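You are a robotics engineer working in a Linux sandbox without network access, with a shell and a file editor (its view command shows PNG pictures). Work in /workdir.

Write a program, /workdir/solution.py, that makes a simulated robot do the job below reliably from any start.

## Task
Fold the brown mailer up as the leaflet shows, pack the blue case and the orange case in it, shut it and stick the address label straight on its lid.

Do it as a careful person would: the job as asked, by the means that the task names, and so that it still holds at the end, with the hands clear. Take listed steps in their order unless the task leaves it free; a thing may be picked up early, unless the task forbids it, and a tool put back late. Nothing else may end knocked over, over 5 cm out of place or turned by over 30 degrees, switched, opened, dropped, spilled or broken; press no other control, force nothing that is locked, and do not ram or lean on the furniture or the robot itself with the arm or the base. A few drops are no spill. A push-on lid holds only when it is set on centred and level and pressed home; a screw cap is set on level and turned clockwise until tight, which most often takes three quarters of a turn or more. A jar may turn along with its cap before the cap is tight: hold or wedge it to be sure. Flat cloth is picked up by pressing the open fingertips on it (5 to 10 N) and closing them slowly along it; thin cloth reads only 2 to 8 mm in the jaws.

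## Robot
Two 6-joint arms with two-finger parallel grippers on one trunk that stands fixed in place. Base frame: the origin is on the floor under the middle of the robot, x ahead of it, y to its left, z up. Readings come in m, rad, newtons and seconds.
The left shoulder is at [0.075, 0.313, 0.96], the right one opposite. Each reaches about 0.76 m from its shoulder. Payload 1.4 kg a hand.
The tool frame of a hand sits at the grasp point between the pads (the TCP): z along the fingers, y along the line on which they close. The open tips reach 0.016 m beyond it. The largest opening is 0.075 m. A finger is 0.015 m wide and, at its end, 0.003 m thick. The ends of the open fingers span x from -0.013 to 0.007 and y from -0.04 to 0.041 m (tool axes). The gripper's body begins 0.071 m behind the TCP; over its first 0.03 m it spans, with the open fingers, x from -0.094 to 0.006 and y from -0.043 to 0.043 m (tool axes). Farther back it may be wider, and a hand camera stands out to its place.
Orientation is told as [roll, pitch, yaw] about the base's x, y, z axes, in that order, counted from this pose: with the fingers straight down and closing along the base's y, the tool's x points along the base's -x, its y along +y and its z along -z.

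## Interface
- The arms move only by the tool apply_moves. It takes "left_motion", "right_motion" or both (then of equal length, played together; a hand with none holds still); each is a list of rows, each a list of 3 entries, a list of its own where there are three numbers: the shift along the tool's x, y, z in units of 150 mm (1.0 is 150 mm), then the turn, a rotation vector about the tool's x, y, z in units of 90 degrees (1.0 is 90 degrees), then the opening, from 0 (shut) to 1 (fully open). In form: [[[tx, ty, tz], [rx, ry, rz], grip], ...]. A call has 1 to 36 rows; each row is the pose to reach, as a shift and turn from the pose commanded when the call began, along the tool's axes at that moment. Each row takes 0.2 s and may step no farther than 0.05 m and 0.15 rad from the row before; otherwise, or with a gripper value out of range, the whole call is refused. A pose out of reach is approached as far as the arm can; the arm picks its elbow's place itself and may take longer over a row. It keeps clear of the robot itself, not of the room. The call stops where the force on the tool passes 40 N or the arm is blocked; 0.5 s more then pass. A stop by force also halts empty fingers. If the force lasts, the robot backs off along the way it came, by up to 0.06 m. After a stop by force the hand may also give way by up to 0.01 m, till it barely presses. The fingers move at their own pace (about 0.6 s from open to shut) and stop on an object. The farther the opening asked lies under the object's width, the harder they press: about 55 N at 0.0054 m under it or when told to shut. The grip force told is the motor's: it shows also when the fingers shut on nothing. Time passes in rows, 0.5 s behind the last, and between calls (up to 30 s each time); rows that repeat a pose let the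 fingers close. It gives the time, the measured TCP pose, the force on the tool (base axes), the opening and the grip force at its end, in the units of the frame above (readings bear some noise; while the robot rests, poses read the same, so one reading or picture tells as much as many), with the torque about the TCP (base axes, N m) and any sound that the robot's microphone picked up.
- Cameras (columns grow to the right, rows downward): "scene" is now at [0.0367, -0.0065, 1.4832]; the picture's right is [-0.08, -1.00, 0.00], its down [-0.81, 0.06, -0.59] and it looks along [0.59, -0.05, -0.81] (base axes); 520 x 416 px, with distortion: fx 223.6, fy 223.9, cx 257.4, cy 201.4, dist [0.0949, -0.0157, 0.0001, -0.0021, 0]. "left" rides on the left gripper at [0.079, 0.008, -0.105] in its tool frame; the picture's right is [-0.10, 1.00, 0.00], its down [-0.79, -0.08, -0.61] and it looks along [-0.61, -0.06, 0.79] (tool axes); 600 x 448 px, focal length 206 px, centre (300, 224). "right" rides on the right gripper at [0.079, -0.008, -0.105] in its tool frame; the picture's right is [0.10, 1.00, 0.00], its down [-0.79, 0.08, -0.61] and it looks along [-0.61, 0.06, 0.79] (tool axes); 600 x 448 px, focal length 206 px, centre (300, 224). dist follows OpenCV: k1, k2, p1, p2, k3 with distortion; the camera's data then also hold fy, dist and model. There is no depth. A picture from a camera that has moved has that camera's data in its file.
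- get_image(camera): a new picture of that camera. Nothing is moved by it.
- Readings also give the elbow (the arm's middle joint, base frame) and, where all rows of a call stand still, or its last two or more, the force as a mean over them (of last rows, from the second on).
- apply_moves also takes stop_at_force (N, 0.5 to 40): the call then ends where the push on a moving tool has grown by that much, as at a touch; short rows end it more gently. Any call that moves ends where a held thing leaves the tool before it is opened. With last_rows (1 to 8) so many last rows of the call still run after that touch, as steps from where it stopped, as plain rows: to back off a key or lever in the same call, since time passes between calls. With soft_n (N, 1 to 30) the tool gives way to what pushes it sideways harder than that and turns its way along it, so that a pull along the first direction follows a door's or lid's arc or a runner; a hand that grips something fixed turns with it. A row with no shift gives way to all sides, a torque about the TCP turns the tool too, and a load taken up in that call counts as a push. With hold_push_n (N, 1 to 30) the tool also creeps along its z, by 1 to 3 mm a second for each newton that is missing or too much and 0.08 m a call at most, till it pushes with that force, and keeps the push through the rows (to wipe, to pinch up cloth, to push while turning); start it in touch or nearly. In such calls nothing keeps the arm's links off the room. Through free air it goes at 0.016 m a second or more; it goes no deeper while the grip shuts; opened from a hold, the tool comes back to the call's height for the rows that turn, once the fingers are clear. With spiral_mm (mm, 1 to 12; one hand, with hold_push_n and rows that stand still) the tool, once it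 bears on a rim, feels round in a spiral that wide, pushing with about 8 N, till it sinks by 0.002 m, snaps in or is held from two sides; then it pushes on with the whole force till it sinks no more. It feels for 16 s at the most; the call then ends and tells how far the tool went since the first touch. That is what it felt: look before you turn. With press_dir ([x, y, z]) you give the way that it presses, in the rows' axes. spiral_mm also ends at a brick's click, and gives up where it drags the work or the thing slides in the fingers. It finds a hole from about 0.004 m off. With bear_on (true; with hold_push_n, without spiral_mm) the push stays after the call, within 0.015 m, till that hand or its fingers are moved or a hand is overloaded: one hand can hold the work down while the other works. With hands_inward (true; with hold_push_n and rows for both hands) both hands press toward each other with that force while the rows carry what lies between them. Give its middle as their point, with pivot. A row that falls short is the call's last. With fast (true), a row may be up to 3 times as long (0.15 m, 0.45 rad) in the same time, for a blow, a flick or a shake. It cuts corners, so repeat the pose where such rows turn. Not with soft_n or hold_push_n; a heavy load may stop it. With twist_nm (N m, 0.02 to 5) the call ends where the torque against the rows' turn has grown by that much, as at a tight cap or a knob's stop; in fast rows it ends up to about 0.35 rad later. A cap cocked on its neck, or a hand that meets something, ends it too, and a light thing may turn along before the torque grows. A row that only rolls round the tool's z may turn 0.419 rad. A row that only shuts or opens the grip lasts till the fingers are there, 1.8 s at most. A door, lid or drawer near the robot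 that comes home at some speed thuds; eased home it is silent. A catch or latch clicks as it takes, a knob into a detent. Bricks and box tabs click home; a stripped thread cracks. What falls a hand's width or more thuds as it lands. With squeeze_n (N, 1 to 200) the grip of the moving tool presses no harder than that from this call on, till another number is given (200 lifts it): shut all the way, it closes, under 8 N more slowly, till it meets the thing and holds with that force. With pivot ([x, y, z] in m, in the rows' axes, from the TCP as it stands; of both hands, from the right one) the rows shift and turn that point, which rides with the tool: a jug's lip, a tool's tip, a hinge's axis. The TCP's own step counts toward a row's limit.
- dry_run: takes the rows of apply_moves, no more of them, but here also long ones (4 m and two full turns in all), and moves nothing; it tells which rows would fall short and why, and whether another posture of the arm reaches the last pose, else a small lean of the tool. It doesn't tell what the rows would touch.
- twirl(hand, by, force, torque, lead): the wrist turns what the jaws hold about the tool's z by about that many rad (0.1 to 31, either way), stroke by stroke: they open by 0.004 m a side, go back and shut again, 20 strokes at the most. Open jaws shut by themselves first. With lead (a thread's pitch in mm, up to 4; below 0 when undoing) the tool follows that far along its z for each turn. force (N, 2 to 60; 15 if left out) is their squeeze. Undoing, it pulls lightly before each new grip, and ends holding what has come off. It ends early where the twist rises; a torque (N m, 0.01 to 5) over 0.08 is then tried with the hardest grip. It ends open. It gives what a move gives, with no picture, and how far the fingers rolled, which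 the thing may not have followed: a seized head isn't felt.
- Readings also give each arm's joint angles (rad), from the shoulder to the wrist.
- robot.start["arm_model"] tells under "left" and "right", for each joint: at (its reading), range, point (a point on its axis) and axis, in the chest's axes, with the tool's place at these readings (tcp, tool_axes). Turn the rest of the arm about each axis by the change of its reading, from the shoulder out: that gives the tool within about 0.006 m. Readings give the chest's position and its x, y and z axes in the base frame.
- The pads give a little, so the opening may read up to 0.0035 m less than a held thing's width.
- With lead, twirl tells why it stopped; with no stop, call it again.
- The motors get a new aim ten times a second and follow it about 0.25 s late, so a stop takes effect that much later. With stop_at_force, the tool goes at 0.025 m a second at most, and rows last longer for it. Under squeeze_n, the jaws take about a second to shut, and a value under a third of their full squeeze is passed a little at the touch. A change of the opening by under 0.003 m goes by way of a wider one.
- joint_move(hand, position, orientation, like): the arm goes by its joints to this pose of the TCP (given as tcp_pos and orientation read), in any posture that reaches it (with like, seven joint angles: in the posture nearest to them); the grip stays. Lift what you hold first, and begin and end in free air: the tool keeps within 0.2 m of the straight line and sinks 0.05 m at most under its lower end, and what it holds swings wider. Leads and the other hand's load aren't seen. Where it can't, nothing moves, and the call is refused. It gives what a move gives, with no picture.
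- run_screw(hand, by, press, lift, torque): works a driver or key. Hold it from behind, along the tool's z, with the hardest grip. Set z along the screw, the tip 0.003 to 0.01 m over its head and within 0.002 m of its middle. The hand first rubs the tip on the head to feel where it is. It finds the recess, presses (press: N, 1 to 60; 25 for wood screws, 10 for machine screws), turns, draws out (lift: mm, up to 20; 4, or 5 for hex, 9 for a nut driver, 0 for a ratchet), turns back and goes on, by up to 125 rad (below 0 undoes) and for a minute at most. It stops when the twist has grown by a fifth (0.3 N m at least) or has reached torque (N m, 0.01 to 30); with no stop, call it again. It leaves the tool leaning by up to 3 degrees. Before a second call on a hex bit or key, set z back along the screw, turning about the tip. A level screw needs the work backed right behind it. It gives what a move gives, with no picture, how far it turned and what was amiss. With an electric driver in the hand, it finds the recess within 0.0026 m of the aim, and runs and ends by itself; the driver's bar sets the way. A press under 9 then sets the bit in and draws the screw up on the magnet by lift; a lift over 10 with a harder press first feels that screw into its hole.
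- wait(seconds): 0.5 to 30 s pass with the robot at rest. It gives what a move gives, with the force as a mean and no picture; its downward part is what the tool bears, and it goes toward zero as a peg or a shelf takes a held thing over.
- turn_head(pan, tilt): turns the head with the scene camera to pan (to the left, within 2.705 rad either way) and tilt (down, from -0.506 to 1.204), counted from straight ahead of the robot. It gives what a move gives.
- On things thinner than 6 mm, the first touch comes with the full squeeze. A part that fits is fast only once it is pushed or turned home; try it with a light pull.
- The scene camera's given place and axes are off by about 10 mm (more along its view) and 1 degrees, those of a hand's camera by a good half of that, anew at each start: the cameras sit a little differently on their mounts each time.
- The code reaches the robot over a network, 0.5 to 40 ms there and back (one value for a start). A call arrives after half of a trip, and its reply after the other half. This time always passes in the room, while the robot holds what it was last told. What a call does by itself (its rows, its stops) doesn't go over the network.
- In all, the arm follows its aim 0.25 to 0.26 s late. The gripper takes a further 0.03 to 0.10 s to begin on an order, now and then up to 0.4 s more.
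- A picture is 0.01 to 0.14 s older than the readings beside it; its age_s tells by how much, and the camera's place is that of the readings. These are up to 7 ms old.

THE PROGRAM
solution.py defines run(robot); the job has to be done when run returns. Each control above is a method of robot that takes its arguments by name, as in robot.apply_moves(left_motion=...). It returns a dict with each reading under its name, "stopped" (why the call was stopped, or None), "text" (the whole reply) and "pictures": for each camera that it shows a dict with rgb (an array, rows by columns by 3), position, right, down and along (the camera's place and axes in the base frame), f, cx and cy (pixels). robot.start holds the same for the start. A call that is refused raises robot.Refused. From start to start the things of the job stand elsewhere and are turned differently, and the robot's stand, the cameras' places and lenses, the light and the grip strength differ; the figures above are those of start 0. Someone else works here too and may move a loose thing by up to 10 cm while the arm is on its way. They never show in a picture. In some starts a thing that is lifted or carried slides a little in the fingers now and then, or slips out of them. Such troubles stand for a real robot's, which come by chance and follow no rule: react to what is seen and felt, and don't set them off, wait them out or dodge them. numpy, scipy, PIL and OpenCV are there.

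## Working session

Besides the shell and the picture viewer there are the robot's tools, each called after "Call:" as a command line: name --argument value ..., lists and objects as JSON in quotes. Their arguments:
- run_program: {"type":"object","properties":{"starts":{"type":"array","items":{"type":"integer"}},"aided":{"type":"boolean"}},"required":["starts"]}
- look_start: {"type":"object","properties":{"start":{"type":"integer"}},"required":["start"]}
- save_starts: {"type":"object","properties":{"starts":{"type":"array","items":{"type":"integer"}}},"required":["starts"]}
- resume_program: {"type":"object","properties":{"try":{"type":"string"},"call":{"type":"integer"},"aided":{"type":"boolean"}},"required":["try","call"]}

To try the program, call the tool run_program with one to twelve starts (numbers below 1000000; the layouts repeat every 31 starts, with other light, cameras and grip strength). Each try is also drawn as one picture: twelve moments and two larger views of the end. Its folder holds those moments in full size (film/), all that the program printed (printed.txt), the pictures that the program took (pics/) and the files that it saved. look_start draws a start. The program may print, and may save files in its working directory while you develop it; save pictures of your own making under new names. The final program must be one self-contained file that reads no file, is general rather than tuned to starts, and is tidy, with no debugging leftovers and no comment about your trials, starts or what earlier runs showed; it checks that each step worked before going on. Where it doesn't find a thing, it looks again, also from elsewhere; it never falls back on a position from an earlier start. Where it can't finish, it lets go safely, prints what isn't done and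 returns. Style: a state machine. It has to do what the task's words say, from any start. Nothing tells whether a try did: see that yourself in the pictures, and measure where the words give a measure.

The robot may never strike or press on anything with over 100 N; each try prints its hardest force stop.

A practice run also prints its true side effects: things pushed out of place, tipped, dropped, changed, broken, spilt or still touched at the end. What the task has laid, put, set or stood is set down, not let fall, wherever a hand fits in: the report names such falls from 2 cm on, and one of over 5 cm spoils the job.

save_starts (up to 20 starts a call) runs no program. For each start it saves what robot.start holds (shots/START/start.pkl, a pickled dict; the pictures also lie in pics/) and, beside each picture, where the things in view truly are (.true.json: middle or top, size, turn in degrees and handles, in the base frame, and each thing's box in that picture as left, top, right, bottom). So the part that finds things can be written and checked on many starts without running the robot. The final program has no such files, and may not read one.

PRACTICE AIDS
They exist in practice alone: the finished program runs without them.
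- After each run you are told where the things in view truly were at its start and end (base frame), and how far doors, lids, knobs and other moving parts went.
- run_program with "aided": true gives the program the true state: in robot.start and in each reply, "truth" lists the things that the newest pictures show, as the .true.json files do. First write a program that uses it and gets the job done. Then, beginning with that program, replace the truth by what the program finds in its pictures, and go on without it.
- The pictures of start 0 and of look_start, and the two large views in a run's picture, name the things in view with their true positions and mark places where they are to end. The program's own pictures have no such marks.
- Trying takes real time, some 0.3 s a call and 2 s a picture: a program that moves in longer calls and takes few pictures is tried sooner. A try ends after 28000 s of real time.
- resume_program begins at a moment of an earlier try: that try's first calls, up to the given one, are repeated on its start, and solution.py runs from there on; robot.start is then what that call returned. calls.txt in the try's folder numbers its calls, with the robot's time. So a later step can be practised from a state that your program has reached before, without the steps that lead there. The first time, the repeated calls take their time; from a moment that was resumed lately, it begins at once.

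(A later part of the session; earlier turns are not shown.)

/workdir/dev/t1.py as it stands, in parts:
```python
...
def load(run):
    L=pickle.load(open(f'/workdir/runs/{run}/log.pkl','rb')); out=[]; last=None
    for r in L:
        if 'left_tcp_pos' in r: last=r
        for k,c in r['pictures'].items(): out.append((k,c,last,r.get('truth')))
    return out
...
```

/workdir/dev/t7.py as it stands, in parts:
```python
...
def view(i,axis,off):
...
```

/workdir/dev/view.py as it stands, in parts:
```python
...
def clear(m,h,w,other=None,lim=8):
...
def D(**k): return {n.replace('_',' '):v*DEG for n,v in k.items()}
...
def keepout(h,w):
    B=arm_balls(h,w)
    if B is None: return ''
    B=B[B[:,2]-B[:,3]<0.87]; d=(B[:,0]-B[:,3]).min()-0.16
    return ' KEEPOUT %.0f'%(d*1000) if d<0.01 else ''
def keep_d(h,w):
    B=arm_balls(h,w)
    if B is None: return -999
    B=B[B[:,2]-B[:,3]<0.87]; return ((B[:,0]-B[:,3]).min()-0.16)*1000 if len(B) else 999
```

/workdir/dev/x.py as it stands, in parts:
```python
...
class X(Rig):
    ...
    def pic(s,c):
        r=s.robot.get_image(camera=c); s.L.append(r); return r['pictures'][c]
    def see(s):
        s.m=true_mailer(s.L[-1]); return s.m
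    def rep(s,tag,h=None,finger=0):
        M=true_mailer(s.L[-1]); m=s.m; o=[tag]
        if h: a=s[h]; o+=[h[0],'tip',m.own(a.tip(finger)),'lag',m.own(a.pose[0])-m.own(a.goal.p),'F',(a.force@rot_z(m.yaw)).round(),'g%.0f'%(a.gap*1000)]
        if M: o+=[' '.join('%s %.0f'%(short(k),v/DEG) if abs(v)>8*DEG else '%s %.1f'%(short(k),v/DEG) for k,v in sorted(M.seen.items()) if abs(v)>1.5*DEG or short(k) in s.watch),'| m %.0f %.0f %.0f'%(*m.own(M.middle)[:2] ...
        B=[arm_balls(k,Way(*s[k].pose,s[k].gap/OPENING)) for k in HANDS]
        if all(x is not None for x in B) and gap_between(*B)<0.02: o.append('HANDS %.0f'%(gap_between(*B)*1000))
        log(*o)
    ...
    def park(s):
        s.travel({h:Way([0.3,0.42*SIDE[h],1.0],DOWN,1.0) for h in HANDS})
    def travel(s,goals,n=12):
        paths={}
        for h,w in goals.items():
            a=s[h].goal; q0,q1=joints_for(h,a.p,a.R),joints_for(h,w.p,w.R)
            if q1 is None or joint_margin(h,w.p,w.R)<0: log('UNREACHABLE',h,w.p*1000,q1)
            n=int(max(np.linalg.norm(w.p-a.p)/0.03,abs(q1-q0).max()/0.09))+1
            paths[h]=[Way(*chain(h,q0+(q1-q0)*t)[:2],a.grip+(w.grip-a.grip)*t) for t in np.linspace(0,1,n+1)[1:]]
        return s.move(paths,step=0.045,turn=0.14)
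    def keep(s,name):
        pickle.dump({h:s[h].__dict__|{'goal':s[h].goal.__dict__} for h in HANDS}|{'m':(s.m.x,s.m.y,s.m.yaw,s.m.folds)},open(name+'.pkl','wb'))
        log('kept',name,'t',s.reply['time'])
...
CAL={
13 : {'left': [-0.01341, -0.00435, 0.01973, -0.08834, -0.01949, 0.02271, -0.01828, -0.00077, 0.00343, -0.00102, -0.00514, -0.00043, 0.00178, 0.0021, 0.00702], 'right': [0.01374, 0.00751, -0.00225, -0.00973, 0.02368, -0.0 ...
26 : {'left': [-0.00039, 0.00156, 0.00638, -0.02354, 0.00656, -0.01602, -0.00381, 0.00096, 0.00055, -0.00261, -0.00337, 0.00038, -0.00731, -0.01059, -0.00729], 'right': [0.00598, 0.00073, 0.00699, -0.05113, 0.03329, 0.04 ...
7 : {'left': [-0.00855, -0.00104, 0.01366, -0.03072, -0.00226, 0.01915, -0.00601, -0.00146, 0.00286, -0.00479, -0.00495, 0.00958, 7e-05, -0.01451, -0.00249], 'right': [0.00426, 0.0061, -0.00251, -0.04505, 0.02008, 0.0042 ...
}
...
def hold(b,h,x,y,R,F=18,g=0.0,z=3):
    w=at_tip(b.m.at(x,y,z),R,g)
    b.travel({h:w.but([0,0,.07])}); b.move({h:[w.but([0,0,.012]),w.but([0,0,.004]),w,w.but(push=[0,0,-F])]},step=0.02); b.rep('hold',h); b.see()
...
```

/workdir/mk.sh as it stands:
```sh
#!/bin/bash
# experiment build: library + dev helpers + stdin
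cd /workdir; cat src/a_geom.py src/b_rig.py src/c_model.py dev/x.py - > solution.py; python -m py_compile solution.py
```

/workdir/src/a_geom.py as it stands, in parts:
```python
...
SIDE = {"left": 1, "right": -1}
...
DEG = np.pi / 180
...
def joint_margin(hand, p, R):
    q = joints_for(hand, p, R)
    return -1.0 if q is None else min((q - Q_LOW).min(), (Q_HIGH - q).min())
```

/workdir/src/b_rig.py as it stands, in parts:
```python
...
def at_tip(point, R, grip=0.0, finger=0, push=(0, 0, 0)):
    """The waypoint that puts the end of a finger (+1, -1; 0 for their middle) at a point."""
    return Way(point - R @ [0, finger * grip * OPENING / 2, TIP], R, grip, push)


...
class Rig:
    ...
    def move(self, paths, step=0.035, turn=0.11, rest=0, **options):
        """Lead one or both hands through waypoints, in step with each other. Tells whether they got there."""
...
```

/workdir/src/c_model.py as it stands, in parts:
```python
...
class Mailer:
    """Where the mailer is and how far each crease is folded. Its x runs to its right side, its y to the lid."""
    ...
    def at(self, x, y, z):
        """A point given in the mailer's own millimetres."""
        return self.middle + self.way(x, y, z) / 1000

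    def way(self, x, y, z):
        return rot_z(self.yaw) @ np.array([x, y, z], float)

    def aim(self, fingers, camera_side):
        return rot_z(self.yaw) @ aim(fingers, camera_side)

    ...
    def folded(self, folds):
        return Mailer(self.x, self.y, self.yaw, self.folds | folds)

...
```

```bash
cd /workdir; tail -32 runs/027_start13/solution.py; cat runs/027_start13/log.txt | cut -c1-220; python - <<'E'
import json
for t in json.load(open('shots/13/pics/000_scene.true.json')) if __import__('os').path.exists('shots/13/pics/000_scene.true.json') else []:
    print(str(t)[:250])
E
ls shots/13 shots/13/pics
```

```text
    m=b.see(); a=wrap(to[2]*DEG-m.yaw); mid=Mailer(0,0,m.yaw+a/2)
    pts=pts or {h:mid.own(mid.middle+[0,0.088*SIDE[h],0])[:2] for h in HANDS}
    R=R or {h:aim(lean(25,SIDE[h]*125),[-1,0,0]) for h in HANDS}
    at=lambda h,k,z=3:Mailer(m.x+(to[0]-m.x)*k,m.y+(to[1]-m.y)*k,m.yaw+a*k).at(*pts[h],z)
    W=lambda h,k,z=3,F=0,mu=0:at_tip(at(h,k,z),R[h],0,push=mu*F*unit(at(h,k+.01)-at(h,k))-F*EZ)
    b.travel({h:W(h,0,70) for h in HANDS}); b.move({h:[W(h,0,8),W(h,0,3,F)] for h in HANDS},step=0.015)
    n=int(max(np.linalg.norm(at(h,1)-at(h,0)) for h in HANDS)/0.012)+1
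    b.move({h:[W(h,k,3,F,0.62) for k in np.linspace(0,1.04,n+1)] for h in HANDS},rest=1)
    b.move({h:[W(h,1.04,3,F),W(h,1.04),W(h,1.04,70)] for h in HANDS}); m=b.see(); log('dragged',to,m.x,m.y,m.yaw/DEG)
def hold(b,h,x,y,R,F=18,g=0.0,z=3):
    w=at_tip(b.m.at(x,y,z),R,g)
    b.travel({h:w.but([0,0,.07])}); b.move({h:[w.but([0,0,.012]),w.but([0,0,.004]),w,w.but(push=[0,0,-F])]},step=0.02); b.rep('hold',h); b.see()
def unhold(b,h,up=0.08):
    w=b[h].goal.but(push=[0,0,0]); b.move({h:[w,w.but([0,0,up])]})
def run(robot):
    b=X(robot,CAL[13]); b.park(); robot.turn_head(pan=0,tilt=1.0); b.pic('scene'); m=b.see()
    b.pic('right'); log(list(true_mailer(b.L[-1]).seen) if true_mailer(b.L[-1]) else None)
    hold(b,'left',-20,-40,m.aim(lean(35,200),[0,-1,0]),18); m=b.m; b.watch=('rfe','front')
    h='right'; g=.6; f=-1
    def W(th,r,B,off=0,N=0,down=0,y=-72,T=0):
        t=th*DEG
        return at_tip(m.at(80+r*np.cos(t)+off*np.sin(t),y,1.5+r*np.sin(t)-off*np.cos(t)),m.aim(lean(B,0),[0,-1,0]),g,f,push=m.way(-N*np.cos(t)-T*np.sin(t),0,T*np.cos(t)-N*np.sin(t)-down))
    mv=lambda *w,**k: b.move({h:list(w)},**k)
    b.travel({h:W(0,54,8,-40)}); b.pic('right'); b.keep('ear')
    for N,B,top in ((5,8,16),(5,8,22),(5,8,30),(5,8,42)):
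        mv(W(0,54,B,-6),W(0,54,B,0,down=2),W(0,44,B,0,N=2,down=3),W(0,44,B,0,N=N,down=3),step=0.01); o=[]
        p0=m.own(b[h].tip(f)); log(N,B,'in',p0)
        for th in (top//2,top,top):
            mv(W(th,44,B,1,N=N,T=0.05*min(th,12+0.5*(th-12)))); M=true_mailer(b.L[-1]); p=M.own(b[h].tip(f)); F=b[h].force@rot_z(m.yaw)
            o.append('%d: %.1f° (%.1f) x%.1f z%.1f F%.0f'%(th,M.folds['right front ear']/DEG,M.folds['front']/DEG,p[0],p[2],F[0]))
        log('    ',' | '.join(o))
        mv(W(th/2,44,B,1,N=N-1),W(th/2,56,B),W(0,56,B,-20)); b.rep('   released',h,f); m=b.see()
['right inner', 'left inner', 'right top', 'left top']
hold l tip [-22.5 -44.9   0.5] lag [-2.2 -4.8 -2.3] F [-3. -2. 22.] g0  | m 0 0 0 
kept ear t 13.8
5 8 in [122.7 -74.3   1.4]
     8: 3.9° (0.3) x122.4 z5.3 F5 | 16: 12.1° (0.3) x121.6 z11.8 F4 | 16: 12.2° (0.3) x121.6 z11.6 F5
   released r tip [138.4 -73.3  20.9] lag [ 2.1 -1.2 -0.8] F [ 1. -0. -1.] g45 front 0.3 rfe -0.0 | m 0 0 0 
5 8 in [122.6 -71.9   1.2]
     11: 6.2° (0.2) x122.1 z7.0 F5 | 22: 17.6° (0.2) x120.3 z15.8 F4 | 22: 17.6° (0.2) x120.3 z15.7 F5
   released r tip [136.4 -72.4  20.4] lag [ 0.4 -0.4 -1.3] F [ 1. -1.  0.] g45 front 0.2 rfe 3.6 | m 0 0 0 
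5 8 in [122.1 -72.6   1.3]
     15: 14.7° (0.1) x120.7 z10.9 F6 | 30: 30.3° (0.1) x117.9 z22.1 F5 | 30: 30.3° (0.1) x117.9 z22.0 F4
   released r tip [137.5 -73.4  19.8] lag [ 1.2 -1.4 -1.8] F [ 0. -1.  1.] g45 front 0.1 rfe 11 | m -1 0 0 
5 8 in [121.6 -72.5   1.4]
     21: 32.5° (0.1) x115.9 z17.8 F5 | 42: 55.0° (0.1) x104.7 z29.6 F3 | 42: 55.7° (0.1) x104.3 z29.6 F1
   released r tip [137.2 -74.2  22.2] lag [ 1.2 -2.2  0.6] F [ 0. -1. -0.] g45 front 0.1 rfe 26 | m 0 0 0 
time_s
things
shots/13:
pics
start.pkl

shots/13/pics:
000_left.json
000_left.png
000_left.true.json
000_right.json
000_right.png
000_right.true.json
000_scene.json
000_scene.png
000_scene.true.json
```

```bash
cd /workdir; python - <<'E'
import json
for t in json.load(open('shots/13/pics/000_scene.true.json'))['things']:
    print(str(t)[:330])
E
tail -25 runs/028_start13/solution.py; cat runs/028_start13/log.txt | cut -c1-200; ls runs/002_start1/pics runs/004_start13/pics | head -40
```

```text
{'name': 'brown mailer', 'centre': [0.431, -0.007, 0.741], 'size': [0.166, 0.099, 0.003], 'yaw': -88.0, 'tilt': 0, 'foot_top_z': [0.74, 0.743], 'box': [221, 197, 271, 226]}
{'name': 'blue case', 'centre': [0.578, 0.268, 0.748], 'size': [0.044, 0.078, 0.017], 'yaw': 11.0, 'tilt': 0, 'foot_top_z': [0.74, 0.757]}
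{'name': 'brown mailer inside', 'top': [0.435, -0.006, 0.743], 'size': [0.122, 0.072], 'yaw': -88.0}
{'name': 'orange case', 'centre': [0.593, 0.175, 0.748], 'size': [0.044, 0.078, 0.017], 'yaw': 90.0, 'tilt': 0, 'foot_top_z': [0.74, 0.757], 'box': [198, 165, 202, 185]}
{'name': 'address label', 'centre': [0.512, -0.339, 0.815], 'size': [0.05, 0.07, 0.0], 'yaw': -79.0, 'tilt': 0, 'foot_top_z': [0.815, 0.816], 'box': [330, 166, 353, 184]}
{'name': 'brown mailer right front ear', 'centre': [0.359, -0.11, 0.741], 'handles': [[0.363, -0.126, 0.741]], 'moves': 'turns', 'axis': [-1.0, -0.03, 0.0], 'pivot': [0.356, -0.089, 0.741], 'now': -0.0, 'shut_open': [90.0, 0.0], 'box': [271, 222, 286, 237]}
{'name': 'brown mailer right outer wall', 'centre': [0.434, -0.118, 0.741], 'moves': 'turns', 'axis': [-1.0, -0.03, 0.0], 'pivot': [0.434, -0.09, 0.741], 'now': -0.0, 'shut_open': [90.0, 0.0], 'box': [268, 196, 288, 223]}
{'name': 'brown mailer front wall', 'centre': [0.354, -0.009, 0.741], 'moves': 'turns', 'axis': [-0.03, 1.0, 0.0], 'pivot': [0.382, -0.008, 0.741], 'now': 0.0, 'shut_open': [90.0, 0.0], 'box': [223, 222, 273, 241]}
{'name': 'brown mailer right wall top', 'centre': [0.435, -0.148, 0.741], 'moves': 'turns', 'axis': [-1.0, -0.03, 0.0], 'pivot': [0.435, -0.145, 0.741], 'now': -0.0, 'shut_open': [90.0, 0.0], 'box': [283, 197, 289, 220]}
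{'name': 'brown mailer left front ear', 'centre': [0.352, 0.092, 0.741], 'handles': [[0.356, 0.109, 0.741]], 'moves': 'turns', 'axis': [1.0, 0.03, 0.0], 'pivot': [0.351, 0.071, 0.741], 'now': -0.0, 'shut_open': [90.0, 0.0], 'box': [209, 227, 224, 242]}
{'name': 'brown mailer right inner wall', 'centre': [0.436, -0.178, 0.741], 'handles': [[0.437, -0.198, 0.741]], 'moves': 'turns', 'axis': [-1.0, -0.03, 0.0], 'pivot': [0.435, -0.152, 0.741], 'now': -0.0, 'shut_open': [90.0, 0.0], 'box': [286, 196, 304, 219]}
{'name': 'brown mailer left inner wall', 'centre': [0.426, 0.165, 0.741], 'handles': [[0.425, 0.185, 0.741]], 'moves': 'turns', 'axis': [1.0, 0.03, 0.0], 'pivot': [0.427, 0.138, 0.741], 'now': -0.0, 'shut_open': [90.0, 0.0], 'box': [186, 203, 203, 228]}
{'name': 'brown mailer left wall top', 'centre': [0.427, 0.135, 0.741], 'moves': 'turns', 'axis': [1.0, 0.03, 0.0], 'pivot': [0.427, 0.132, 0.741], 'now': -0.0, 'shut_open': [90.0, 0.0], 'box': [203, 203, 206, 227]}
{'name': 'brown mailer left outer wall', 'centre': [0.428, 0.104, 0.741], 'moves': 'turns', 'axis': [1.0, 0.03, 0.0], 'pivot': [0.428, 0.077, 0.741], 'now': -0.0, 'shut_open': [90.0, 0.0], 'box': [205, 201, 222, 228]}
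{'name': 'brown mailer right back ear', 'centre': [0.51, -0.106, 0.741], 'handles': [[0.506, -0.122, 0.741]], 'moves': 'turns', 'axis': [-1.0, -0.03, 0.0], 'pivot': [0.511, -0.084, 0.741], 'now': 0.0, 'shut_open': [90.0, 0.0], 'box': [265, 185, 279, 197]}
{'name': 'brown mailer back wall', 'centre': [0.508, -0.004, 0.741], 'moves': 'turns', 'axis': [0.03, -1.0, 0.0], 'pivot': [0.48, -0.005, 0.741], 'now': -0.0, 'shut_open': [90.0, 0.0], 'box': [222, 185, 267, 201]}
    w=at_tip(b.m.at(x,y,z),R,g)
    b.travel({h:w.but([0,0,.07])}); b.move({h:[w.but([0,0,.012]),w.but([0,0,.004]),w,w.but(push=[0,0,-F])]},step=0.02); b.rep('hold',h); b.see()
def unhold(b,h,up=0.08):
    w=b[h].goal.but(push=[0,0,0]); b.move({h:[w,w.but([0,0,up])]})
def run(robot):
    b=X(robot); b.restore('/workdir/runs/025_start13/yaw0.pkl'); m=b.m
    hold(b,'left',-30,35,m.aim(lean(40,110),[-1,0,0]),22); m=b.m; b.watch=('front',)
    h='right'; g=.6; f=-1
    def W(th,r,B,off=0,N=0,down=0,x=-35,T=0,up=0):
        t=th*DEG
        return at_tip(m.at(x,-49.4-r*np.cos(t)-off*np.sin(t),1.5+r*np.sin(t)-off*np.cos(t)+up),m.aim(lean(B,-90),[-1,0,0]),g,f,push=m.way(0,N*np.cos(t)+T*np.sin(t),T*np.cos(t)-N*np.sin(t)-down))
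    mv=lambda *w,**k: b.move({h:list(w)},**k)
    b.travel({h:W(0,64,8,-30)})
    for N,B,top in ((10,8,19),(10,8,21),(6,20,35),(4,30,50)):
        mv(W(0,64,B,-6),W(0,64,B,0,down=2),W(0,54,B,0,N=2,down=3),W(0,54,B,0,N=N,down=4),step=0.01); o=[]
        p0=m.own(b[h].tip(f)); log(N,B,'in',p0); up=0; now=0
        for k in range(8):
            th=min(top,now+(8 if N>8 else 20))
            mv(W(th,54,B,1,N=N,T=0.09*min(th,12+0.5*(th-12)),up=up)); M=true_mailer(b.L[-1]); p=m.own(b[h].tip(f)); F=b[h].force@rot_z(m.yaw)
            now=np.arctan2(p[2]-p0[2],-49.4-p[1])/DEG; up+=0.6*(th-now)
            o.append('%d: %.1f°~%.1f y%.1f z%.1f F%.0f'%(th,M.folds['front']/DEG,now,p[1],p[2],F[1]))
            if now>top-1.5 or np.hypot(p[2],-49.4-p[1])<42: break
        log('    ',' | '.join(o[:4])); log('    ',' | '.join(o[4:]))
        mv(W(th,54,B,1,N=N,T=1.5,up=up),rest=6); b.rep('   held',h,f)
        mv(W(th/2,54,B,1,N=N*.7),W(th/2,54,B,1),W(th/2,66,B),W(0,66,B,-20)); b.rep('   released',h,f); m=b.see()
hold l tip [-33.9  34.3   0.2] lag [-3.6 -0.8 -2.6] F [-2. -0. 24.] g0  | m 0 0 0 
10 8 in [ -37.4 -100.7    2.5]
     8: 3.0°~4.3 y-99.8 z6.2 F-8 | 12: 8.1°~9.3 y-100.0 z10.8 F-7 | 17: -0.0°~24.7 y-81.8 z17.4 F-1
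     
   held r tip [-25.  -32.7  33. ] lag [ 8.7 63.4 20.9] F [ 1.  1. -0.] g45 front -0.0 | m -0 1 0 
   released r tip [ -34.3 -115.4   22. ] lag [ 0.6 -0.1  0.5] F [ 3.  2. -1.] g45 front -0.0 | m -0 1 0 
10 8 in [ -35.8 -101.     2.4]
     8: 2.2°~3.1 y-101.0 z5.2 F-9 | 11: 6.5°~7.4 y-100.5 z9.0 F-8 | 15: 10.8°~11.9 y-100.1 z13.1 F-7 | 19: 12.8°~15.4 y-99.5 z16.2 F-8
     21: 13.6°~18.4 y-99.1 z19.0 F-11 | 21: 0.0°~104.4 y-37.7 z48.0 F3
   held r tip [-23.3 -31.9   5.2] lag [10.5 63.4 27.9] F [ 1. -1.  4.] g45 front 0.0 | m 1 0 0 
   released r tip [ -34.6 -116.    21.4] lag [ 0.3 -0.6 -0.1] F [-0.  1.  0.] g45 front 0.0 | m 1 0 0 
6 20 in [-30.  -80.7   8.4]
     20: -0.0°~58.3 y-64.2 z32.4 F-1
     
   held r tip [-28.5 -62.1  12.8] lag [ 5.6 35.  18.6] F [-0. -1.  2.] g45 front -0.0 | m 0 0 0 
   released r tip [ -35.6 -116.1   20.4] lag [-0.6 -0.8 -1.1] F [-0.  1. -1.] g45 front -0.0 | m 0 0 0 
4 30 in [ -35.7 -102.4    4.2]
     20: -0.0°~46.4 y-77.7 z33.9 F1 | 50: -0.0°~70.7 y-61.9 z40.0 F-2
     
   held r tip [-34.8 -73.4  16.3] lag [-0.4 10.4  2.7] F [-1. -1.  1.] g45 front -0.0 | m 0 0 0 
   released r tip [ -35.9 -115.5   22.1] lag [-0.9 -0.1  0.5] F [ 0.  0. -0.] g45 front -0.0 | m 0 0 0 
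runs/002_start1/pics:
000_left.json
000_left.png
000_right.json
000_right.png
000_scene.json
000_scene.png

runs/004_start13/pics:
000_left.json
000_left.png
000_right.json
000_right.png
000_scene.json
000_scene.png
003_scene.json
003_scene.png
005_right.json
005_right.png
007_right.json
007_right.png
009_right.json
009_right.png
012_right.json
012_right.png
014_right.json
014_right.png
016_right.json
016_right.png
020_right.json
020_right.png
022_right.json
022_right.png
024_right.json
024_right.png
025_scene.json
025_scene.png
```

View /workdir/my/mosaic.png

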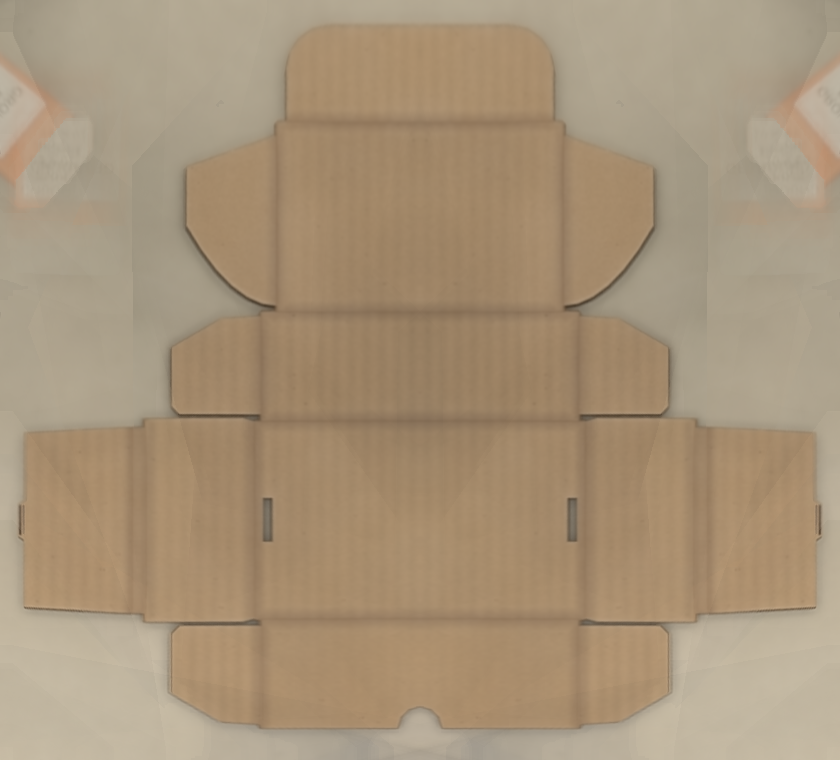

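```bash
cd /workdir; cat >> dev/x.py <<'E'
def tool(m,az,el,roll=0,cam=1):
    """finger axis from tip to wrist at azimuth az / elevation el (mailer frame); roll 0: pads face up/down; cam +1: camera at az+90"""
    d=np.array([np.cos(el*DEG)*np.cos(az*DEG),np.cos(el*DEG)*np.sin(az*DEG),np.sin(el*DEG)])
    c=cam*np.array([-np.sin(az*DEG),np.cos(az*DEG),0]); up=np.cross(d,c)*cam
    return m.aim(-d,c*np.cos(roll*DEG)+up*np.sin(roll*DEG))
def lower(R): return -np.sign(R[2,1])
def wall_pt(m,wall,x,r,th,off=0):
    k=1 if wall=='back' else -1; t=th*DEG; off=off+1.5
    return m.at(x,k*(49.4+r*np.cos(t)+off*np.sin(t)),1.5+r*np.sin(t)-off*np.cos(t))
E
cat > /tmp/s.py <<'E'
exec(open('/workdir/dev/view.py').read())
for X in (0.38,0.43,0.48):
  for Y in (0,0.06):
    m=Mailer(X,Y,-90*DEG)
    for wall,k in (('back',1),('front',-1)):
      for cam in (1,-1):
        o=[]
        for az,el in ((0,25),(15*k,25),(40*k,25)):
            R=tool(m,az,el,0,cam); w=at_tip(m.at(70,88*k,3),R,1,lower(R)); w2=at_tip(m.at(128,88*k,3),R,1,lower(R))
            o.append('az%d jm %.2f %.2f ko %.0f'%(az,joint_margin('right',w.p,w.R),joint_margin('right',w2.p,w2.R),keep_d('right',w)))
        print(X,Y,wall,'cam','back' if cam>0 else 'front',' | '.join(o))
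E
python /tmp/s.py
```

```text
0.38 0 back cam back az0 jm -0.60 -0.94 ko 214 | az15 jm -0.90 -0.59 ko 229 | az40 jm -0.43 -0.47 ko 257
0.38 0 back cam front az0 jm 0.43 0.40 ko 199 | az15 jm 0.41 0.18 ko 228 | az40 jm -1.00 -1.00 ko -999
0.38 0 front cam back az0 jm -0.29 -0.81 ko 2 | az-15 jm -0.18 -0.15 ko -44 | az-40 jm -0.40 -0.81 ko -79
0.38 0 front cam front az0 jm 0.48 0.41 ko 23 | az-15 jm 0.39 0.38 ko -1 | az-40 jm -0.25 -0.26 ko -31
0.38 0.06 back cam back az0 jm -0.34 -0.59 ko 214 | az15 jm -0.94 -0.91 ko 229 | az40 jm -1.00 -0.43 ko -999
0.38 0.06 back cam front az0 jm 0.49 0.44 ko 199 | az15 jm 0.40 0.41 ko 228 | az40 jm -1.00 -1.00 ko -999
0.38 0.06 front cam back az0 jm -0.03 -0.28 ko -1 | az-15 jm -0.06 -0.18 ko -36 | az-40 jm -0.07 -0.39 ko -70
0.38 0.06 front cam front az0 jm 0.60 0.48 ko 23 | az-15 jm 0.32 0.39 ko -1 | az-40 jm -0.09 -0.25 ko -24
0.43 0 back cam back az0 jm -0.65 -0.95 ko 264 | az15 jm -0.85 -0.58 ko 279 | az40 jm -1.00 -1.00 ko -999
0.43 0 back cam front az0 jm 0.43 0.40 ko 249 | az15 jm -1.00 -1.00 ko -999 | az40 jm -1.00 -1.00 ko -999
0.43 0 front cam back az0 jm -0.41 -0.86 ko 88 | az-15 jm 0.03 -0.23 ko 5 | az-40 jm -0.18 -0.38 ko -38
0.43 0 front cam front az0 jm 0.46 0.41 ko 73 | az-15 jm 0.59 0.50 ko 49 | az-40 jm 0.03 0.07 ko 17
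0.43 0.06 back cam back az0 jm -0.41 -0.64 ko 264 | az15 jm -1.02 -0.86 ko 279 | az40 jm -1.00 -1.00 ko -999
0.43 0.06 back cam front az0 jm 0.48 0.43 ko 249 | az15 jm -1.00 -1.00 ko -999 | az40 jm -1.00 -1.00 ko -999
0.43 0.06 front cam back az0 jm -0.13 -0.39 ko 49 | az-15 jm 0.18 0.04 ko 8 | az-40 jm 0.04 -0.17 ko -30
0.43 0.06 front cam front az0 jm 0.55 0.46 ko 73 | az-15 jm 0.54 0.59 ko 49 | az-40 jm 0.11 0.03 ko 22
0.48 0 back cam back az0 jm -0.69 -0.97 ko 314 | az15 jm -0.81 -1.00 ko 329 | az40 jm -1.00 -1.00 ko -999
0.48 0 back cam front az0 jm -1.00 -1.00 ko -999 | az15 jm -1.00 -1.00 ko -999 | az40 jm -1.00 -1.00 ko -999
0.48 0 front cam back az0 jm -0.50 -0.90 ko 138 | az-15 jm -0.04 -0.27 ko 55 | az-40 jm 0.03 -0.06 ko 6
0.48 0 front cam front az0 jm 0.45 0.41 ko 123 | az-15 jm 0.60 0.49 ko 99 | az-40 jm 0.26 0.31 ko 66
0.48 0.06 back cam back az0 jm -0.46 -0.68 ko 314 | az15 jm -1.08 -0.82 ko 329 | az40 jm -1.00 -1.00 ko -999
0.48 0.06 back cam front az0 jm -1.00 -1.00 ko -999 | az15 jm -1.00 -1.00 ko -999 | az40 jm -1.00 -1.00 ko -999
0.48 0.06 front cam back az0 jm -0.23 -0.49 ko 100 | az-15 jm 0.11 -0.03 ko 56 | az-40 jm 0.18 0.04 ko 13
0.48 0.06 front cam front az0 jm 0.52 0.45 ko 123 | az-15 jm 0.72 0.61 ko 99 | az-40 jm 0.29 0.26 ko 70
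```

```bash
cd /workdir; cat > /tmp/s.py <<'E'
exec(open('/workdir/dev/view.py').read())
m=Mailer(0.431,-0.007,-88*DEG); M=m.folded(D(back=147))
R=tool(m,0,35,0,-1); p=at_tip(wall_pt(m,'back',68,42,147,3),R,0); print(clear(M,'right',p))
for x,y in ((-30,-35),(-50,-35)):
  for az in (180,200,220,240):
    for el in (32,40):
      for roll,cam in ((0,1),(30,1)):
        w=at_tip(m.at(x,y,3),tool(m,az,el,roll,cam),0); print(x,y,az,el,roll,clear(M,'left',w,p,15),keepout('left',w))
E
python /tmp/s.py
```

```text
jm 0.59, back:tip -1, lid:fing11 7, right back ear:fing6 2
-30 -35 180 32 0 jm 0.61, floor:tip -2, front:tip 8, back:fing-30 -5, lid:fing-30 -7, left back ear:fing-44 -9, left outer:fing-30 14, left wing:fing-60 -11, table:fing-8 8, other 107 
-30 -35 180 32 30 jm 0.60, floor:fing-30 -6, front:tip 8, back:fing-44 -1, lid:fing-44 1, left back ear:fing-60 -8, left outer:fing-60 -11, left top:body -11, left inner:body -16, left wing:fing-60 -11, table:body -13, other 109 
-30 -35 180 40 0 jm 0.75, floor:tip -2, front:tip 8, back:fing-30 -7, lid:fing-44 -8, left back ear:fing-44 -5, left wing:fing-78 -12, table:fing-8 11, other 107 
-30 -35 180 40 30 jm 0.74, floor:fing6 -3, front:tip 8, back:fing-44 -4, lid:fing-44 -6, flap:cam 15, left back ear:fing-60 -11, left outer:fing-60 0, left top:body 2, left inner:body 1, left wing:body -13, table:fing-8 2, other 109 
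-30 -35 200 32 0 jm 0.74, floor:tip -2, front:fing0 5, back:fing-30 3, lid:fing-30 -1, left front ear:fing-30 14, left back ear:fing-44 -3, left outer:fing-30 11, left top:body 14, left inner:body 14, left wing:body -14, table:fing-8 8, other 109 
-30 -35 200 32 30 jm 0.50, floor:fing-18 -5, front:fing0 6, lid:fing-44 9, flap:cam 8, left front ear:body 7, left back ear:fing-60 1, left outer:fing-60 -11, left top:fing-60 -9, left inner:body -16, left wing:body -11, table:body -13, other 108 
-30 -35 200 40 0 jm 0.84, floor:tip -2, front:fing6 7, back:fing-30 4, lid:fing-30 -6, left back ear:fing-44 -2, left wing:fing-78 -13, table:fing-8 11, other 109 
-30 -35 200 40 30 jm 0.56, floor:fing6 -3, front:fing6 7, back:fing-30 11, lid:fing-60 1, flap:cam -3, left back ear:fing-60 1, left outer:fing-60 0, left top:fing-60 1, left inner:body 1, left wing:body -13, table:fing-8 2, other 108 
-30 -35 220 32 0 jm 0.37, floor:tip -2, front:fing0 3, lid:body 3, flap:body 8, left front ear:fing-30 12, left outer:fing-18 10, left inner:body 14, left wing:fing-60 -9, table:fing-8 8, other 108 
-30 -35 220 32 30 jm 0.16, floor:fing-18 -5, front:fing-18 -0, lid:fing-60 13, flap:cam 3, left front ear:fing-60 -3, left outer:fing-60 -10, left top:fing-60 -11, left inner:fing-60 -6, left wing:body -12, table:body -13, other 107 
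-30 -35 220 40 0 jm 0.64, floor:tip -2, front:fing6 5, lid:body -2, flap:body 3, left outer:fing-18 15, left wing:body -13, table:fing-8 11, other 108 
-30 -35 220 40 30 jm 0.19, floor:fing6 -3, front:fing-18 4, lid:fing-60 3, flap:cam -5, left front ear:fing-44 4, left outer:fing-60 0, left top:fing-60 0, left inner:fing-60 2, left wing:body -10, table:fing-8 2, other 107 
-30 -35 240 32 0 jm 0.26, floor:tip -2, front:fing0 2, lid:body -2, flap:body -4, left front ear:fing-18 10, left outer:fing-30 11, left wing:body -2, table:fing-8 8, other 107 
-30 -35 240 32 30 jm -0.14, floor:fing0 -3, front:fing-18 -5, lid:body 6, flap:cam 3, left front ear:fing-44 -8, left outer:fing-30 6, left top:fing-60 15, left wing:body 6, table:body -13, other 106 
-30 -35 240 40 0 jm 0.39, floor:tip -2, front:fing6 4, lid:body -8, flap:body -14, left front ear:fing-18 15, left wing:fing-78 -10, table:fing-8 11, other 107 
-30 -35 240 40 30 jm -0.15, floor:fing6 -3, front:fing-8 -1, lid:body -5, flap:cam -8, left front ear:fing-60 1, left outer:fing-30 9, left wing:body -3, table:fing-8 2, other 106 
-50 -35 180 32 0 jm 0.59, floor:tip -2, front:tip 8, back:fing-30 -2, lid:fing-18 2, left back ear:fing-44 -9, left outer:fing-18 8, left top:body 15, left inner:body 14, left wing:fing-60 -11, table:fing-8 8, other 125 
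-50 -35 180 32 30 jm 0.58, floor:fing-8 -4, front:tip 8, back:fing-30 12, lid:fing-30 14, left front ear:fing-18 14, left back ear:fing-44 -7, left outer:fing-60 -9, left top:fing-60 -11, left inner:body -16, left wing:fing-60 -11, table:body -13, other 127 
-50 -35 180 40 0 jm 0.73, floor:tip -2, front:tip 8, back:fing-30 -1, lid:fing-18 -2, left back ear:fing-30 -7, left outer:fing-18 12, left wing:fing-44 -8, table:fing-8 11, other 125 
-50 -35 180 40 30 jm 0.72, floor:fing6 -3, front:tip 8, back:fing-30 7, lid:fing-30 8, left back ear:fing-44 -7, left outer:fing-18 0, left top:fing-60 0, left inner:body 1, left wing:fing-44 -8, table:fing-8 2, other 127 
-50 -35 200 32 0 jm 0.76, floor:tip -2, front:fing0 5, back:fing-18 12, lid:fing-18 12, left front ear:fing-18 9, left back ear:fing-44 6, left outer:fing-8 5, left inner:body 14, left wing:fing-60 -9, table:fing-8 8, other 127 
-50 -35 200 32 30 jm 0.56, floor:fing-8 -4, front:fing0 6, left front ear:fing-18 9, left back ear:fing-44 13, left outer:fing-44 -8, left top:fing-60 -5, left inner:body -16, left wing:fing-78 -3, table:body -13, other 126 
-50 -35 200 40 0 jm 0.81, floor:tip -2, front:fing6 7, back:fing-18 10, lid:fing-18 8, left front ear:fing-18 13, left back ear:fing-44 6, left outer:fing-8 9, left wing:fing-78 -10, table:fing-8 11, other 127 
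-50 -35 200 40 30 jm 0.62, floor:fing6 -3, front:fing6 7, lid:fing-30 13, flap:cam 12, left front ear:fing-18 13, left back ear:fing-44 10, left outer:fing-8 -1, left top:fing-44 4, left inner:fing-60 0, left wing:fing-78 -11, table:fing-8 2, other 126 
-50 -35 220 32 0 jm 0.36, floor:tip -2, front:fing0 3, left front ear:fing-18 8, left outer:fing-8 5, left inner:body 14, left wing:body -4, table:fing-8 8, other 126 
-50 -35 220 32 30 jm 0.20, floor:fing-8 -4, front:fing-8 2, flap:cam 8, left front ear:fing-44 -2, left outer:fing-44 -8, left top:fing-44 -3, left inner:fing-60 -11, left wing:body -5, table:body -13, other 125 
-50 -35 220 40 0 jm 0.60, floor:tip -2, front:fing6 5, lid:fing-44 12, left front ear:fing-18 12, left outer:fing-8 8, left wing:fing-60 -11, table:fing-8 11, other 126 
-50 -35 220 40 30 jm 0.24, floor:fing6 -3, front:fing-8 5, lid:fing-44 15, flap:cam -2, left front ear:fing-30 5, left outer:fing-8 -1, left top:fing-44 4, left inner:fing-60 0, left wing:body -5, table:fing-8 2, other 125 
-50 -35 240 32 0 jm 0.20, floor:tip -2, front:fing0 2, lid:body 11, flap:body 13, left front ear:fing-8 7, left outer:fing-8 5, left wing:fing-60 6, table:fing-8 8, other 125 
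-50 -35 240 32 30 jm -0.11, floor:fing0 -3, front:fing-8 -4, flap:cam 3, left front ear:fing-44 -8, left outer:fing-8 -1, left top:fing-44 14, left wing:body 12, table:body -13, other 124 
-50 -35 240 40 0 jm 0.43, floor:tip -2, front:fing6 4, lid:body 2, flap:body 5, left front ear:fing-8 11, left outer:fing-8 8, left wing:fing-60 -5, table:fing-8 11, other 124 
-50 -35 240 40 30 jm -0.12, floor:fing6 -3, front:fing-8 -1, lid:fing-60 13, flap:cam -8, left front ear:fing-8 -0, left outer:fing-8 0, left wing:body 4, table:fing-8 2, other 124 
```

```bash
cd /workdir; cat >> dev/x.py <<'E'
def scoop_ear(b,h,wall,az=0,cam=-1):
    """lift an ear by friction, then slide the lower finger in under it and under the wall's end"""
    m=b.m; s=-SIDE[h]; k=1 if wall=='back' else -1; A=lambda a:a if s>0 else 180-a; cam=cam*s
    def W(th,r,B,off=0,N=0,down=0,y=72,T=0,g=.6,a=0):
        t=th*DEG; R=tool(m,A(a*k),90-B,0,cam)
        return at_tip(m.at(s*(80+r*np.cos(t)+off*np.sin(t)),k*y,1.5+r*np.sin(t)-off*np.cos(t)),R,g,lower(R),push=m.way(s*(-N*np.cos(t)-T*np.sin(t)),0,T*np.cos(t)-N*np.sin(t)-down))
    mv=lambda *w,**k: b.move({h:list(w)},**k); f=lower(W(0,0,8).R)
    b.travel({h:W(0,54,8,-40)}); N=5
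    mv(W(0,54,8,-6),W(0,54,8,0,down=2),W(0,44,8,0,N=2,down=3),W(0,44,8,0,N=N,down=3),step=0.01); b.rep('ear in',h,f)
    mv(*[W(th,44,8,1,N=N,T=0.05*min(th,12+0.5*(th-12))) for th in (8,16,22,28)],rest=2); b.rep('ear up',h,f)
    mv(W(12,44,8,1,N=N-1),W(12,56,8)); b.rep('released',h,f)
    mv(W(5,56,40),W(0,54,40,down=2),W(0,38,45,down=2,N=1,y=74),step=0.01); b.rep('under ear',h,f)
    mv(W(0,25,60,down=2,N=1,y=80,g=.8,a=az/2),W(0,10,66,down=2,N=2,y=88,g=1,a=az),step=0.01); b.rep('under ear',h,f)
    mv(W(0,-12,66,down=2,N=4,y=90,g=1,a=az),step=0.008); b.rep('under wall',h,f)
def wall_way(m,wall,x,r,th,R,g,off=0,F=0,down=0):
    k=1 if wall=='back' else -1; t=th*DEG
    return at_tip(wall_pt(m,wall,x,r,th,off),R,g,lower(R) if g else 0,push=m.way(0,-k*F*np.sin(t),F*np.cos(t)-down))
E
./mk.sh <<'E'
def run(robot):
    b=X(robot,CAL[13]); b.park(); robot.turn_head(pan=0,tilt=1.0); b.pic('scene'); m=b.see()
    hold(b,'left',-55,-22,tool(m,232,33,0,1),22); m=b.m; b.watch=('rbe','back','lid'); h='right'
    scoop_ear(b,h,'back'); R=b[h].goal.R; f=lower(R); b.pic('scene'); b.keep('under')
    for th in (15,30,45,60,70):
        b.move({h:wall_way(m,'back',68,42,th,R,1,6.5*np.sin(th*DEG)+3,F=1+th*0.045)},step=0.01); b.rep('arc %d'%th,h,f)
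    b.pic('scene')
    b.move({h:[wall_way(m,'back',68,42,50,R,1,8),wall_way(m,'back',68,42,25,R,1,6),wall_way(m,'back',140,42,25,R,1,6)]},step=0.015); b.rep('out',h,f); b.keep('A')
E
```

```text
(no output)
```

Call:
run_program --starts '[13]' --aided true

```text
start 13: the program ran to its end; ended at 32 s after 20 calls; force stops 0; side effects: pin mailer is still touched; pp label feed is still touched; picture: runs/029_start13/film.png
truly, at the start (base frame, m): brown mailer middle [0.431, -0.007, 0.741], turned -88.0 degrees; blue case middle [0.578, 0.268, 0.748], turned 11.0 degrees; brown mailer inside top [0.435, -0.006, 0.743], turned -88.0 degrees; orange case middle [0.593, 0.175, 0.748], turned 90.0 degrees; address label middle [0.512, -0.339, 0.815], turned -79.0 degrees; brown mailer right front ear middle [0.359, -0.11, 0.741], turned to -0.0 degrees (shut 90.0, open 0.0); brown mailer right outer wall middle [0.434, -0.118, 0.741], turned to -0.0 degrees (shut 90.0, open 0.0); brown mailer front wall middle [0.354, -0.009, 0.741], turned to 0.0 degrees (shut 90.0, open 0.0); brown mailer right wall top middle [0.435, -0.148, 0.741], turned to -0.0 degrees (shut 90.0, open 0.0); brown mailer left front ear middle [0.352, 0.092, 0.741], turned to -0.0 degrees (shut 90.0, open 0.0); brown mailer right inner wall middle [0.436, -0.178, 0.741], turned to -0.0 degrees (shut 90.0, open 0.0); brown mailer left inner wall middle [0.426, 0.165, 0.741], turned to -0.0 degrees (shut 90.0, open 0.0); brown mailer left wall top middle [0.427, 0.135, 0.741], turned to -0.0 degrees (shut 90.0, open 0.0); brown mailer left outer wall middle [0.428, 0.104, 0.741], turned to -0.0 degrees (shut 90.0, open 0.0); brown mailer right back ear middle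 [0.51, -0.106, 0.741], turned to 0.0 degrees (shut 90.0, open 0.0); brown mailer back wall middle [0.508, -0.004, 0.741], turned to -0.0 degrees (shut 90.0, open 0.0)
truly, at the end (base frame, m): brown mailer middle [0.426, 0.027, 0.741], turned -78.0 degrees; blue case middle [0.578, 0.27, 0.748], turned 11.0 degrees; brown mailer inside top [0.429, 0.028, 0.743], turned -78.0 degrees; orange case middle [0.592, 0.198, 0.748], turned 77.0 degrees; address label middle [0.512, -0.339, 0.815], turned -79.0 degrees; brown mailer front wall middle [0.351, 0.01, 0.742], turned to 0.1 degrees (shut 90.0, open 0.0); brown mailer left outer wall middle [0.402, 0.135, 0.742], turned to 0.1 degrees (shut 90.0, open 0.0); brown mailer right inner wall middle [0.462, -0.141, 0.742], turned to -0.0 degrees (shut 90.0, open 0.0); brown mailer left front ear middle [0.33, 0.11, 0.742], turned to 0.1 degrees (shut 90.0, open 0.0); brown mailer right wall top middle [0.456, -0.112, 0.742], turned to 0.0 degrees (shut 90.0, open 0.0); brown mailer right back ear middle [0.521, -0.056, 0.742], turned to 0.1 degrees (shut 90.0, open 0.0); brown mailer right outer wall middle [0.449, -0.082, 0.742], turned to 0.0 degrees (shut 90.0, open 0.0); brown mailer left wall top middle [0.395, 0.165, 0.742], turned to 0.0 degrees (shut 90.0, open 0.0); brown mailer back wall middle [0.501, 0.043, 0.741], turned to -0.0 degrees (shut 90.0, open 0.0); brown mailer left back ear middle [0.478, 0.142, 0.742], turned to 0.0 degrees (shut 90.0, open 0.0); brown mailer right lid wing middle [0.594, -0.03, 0.742], turned to 0.0 degrees (shut 90.0, open 0.0)
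truly, parts that move: brown mailer right front ear turns from 90 (shut) to 0 (open) degrees: -0 at the start, -0 to -0 on the way, 0 at the end; brown mailer right outer wall turns from 90 (shut) to 0 (open) degrees: -0 at the start, -0 to -0 on the way, 0 at the end; brown mailer front wall turns from 90 (shut) to 0 (open) degrees: 0 at the start, 0 to 0.1 on the way, 0.1 at the end; brown mailer right wall top turns from 90 (shut) to 0 (open) degrees: -0 at the start, -0 to -0 on the way, 0 at the end; brown mailer left front ear turns from 90 (shut) to 0 (open) degrees: -0 at the start, -0 to 0.1 on the way, 0.1 at the end; brown mailer right inner wall turns from 90 (shut) to 0 (open) degrees: -0 at the start, -0 to -0 on the way, -0 at the end; brown mailer left inner wall turns from 90 (shut) to 0 (open) degrees: -0 at the start, -0 to -0 on the way, -0 at the end; brown mailer left wall top turns from 90 (shut) to 0 (open) degrees: -0 at the start, -0 to -0 on the way, 0 at the end
```

```bash
cd /workdir; ./l
```

```text
   >> stopped in row 11 (left hand): the arm was blocked; the commanded pose is now the measured one
hold l tip [-55.5 -25.3   5.3] lag [0. 0. 0.] F [ 1. -0.  1.] g0  | m -1 0 0 
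ear in r tip [113.2  73.1   1.4] lag [-10.1   1.3   0.6] F [3. 3. 6.] g45 back 0.0 rbe -0.0 | m -6 0 2 
ear up r tip [91.5 72.2 17.5] lag [-26.3  -0.1  -2.4] F [-0. -1. -0.] g45 back 0.0 rbe 1.1 | m -12 1 4 
released r tip [137.7  68.7   5.8] lag [ 2.9 -2.8 -7.5] F [ 0. -3.  0.] g45 rbe 1.1 | m -12 1 4 
under ear r tip [129.1  72.8   2.2] lag [10.5 -0.5  0.6] F [ 6. -4.  6.] g45 rbe 1.1 | m -12 1 4 
under ear r tip [104.5  92.    3.1] lag [13.8  4.7  1.6] F [ 3. -1.  1.] g75 rbe 1.1 | m -12 1 4 
under wall r tip [72.6 98.7  3.5] lag [4.9 7.6 2.1] F [4. 2. 4.] g75 back 0.0 rbe 1.0 | m -33 -4 10 
kept under t 25.9
arc 15 r tip [73.3 98.7  8. ] lag [5.6 6.8 1.5] F [ 3.  2. -0.] g75 back 0.0 rbe 4.8 | m -33 -4 10 
arc 30 r tip [66.1 86.7 21. ] lag [-0.4 -1.6  5.2] F [-1.  3. -1.] g75 back 0.0 rbe 0.1 | m -33 -4 10 
arc 45 r tip [62.3 75.9 30.3] lag [-4.3 -7.4  5.4] F [ 2.  3. -0.] g75 back -0.0 rbe 0.1 | m -33 -4 10 
arc 60 r tip [61.8 65.3 36.4] lag [ -4.6 -11.1   3.5] F [0. 2. 1.] g75 back -0.0 rbe 0.1 | m -33 -4 10 
arc 70 r tip [60.6 57.4 39. ] lag [ -6.  -13.    1.4] F [ 1.  2. -1.] g75 back -0.0 rbe 0.1 | m -33 -4 10 
out r tip [138.4  89.9   9.3] lag [-1.6 -0.5 -3.2] F [-1.  0. -0.] g75 back -0.0 rbe 0.1 | m -33 -4 10 
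kept A t 32.2
```

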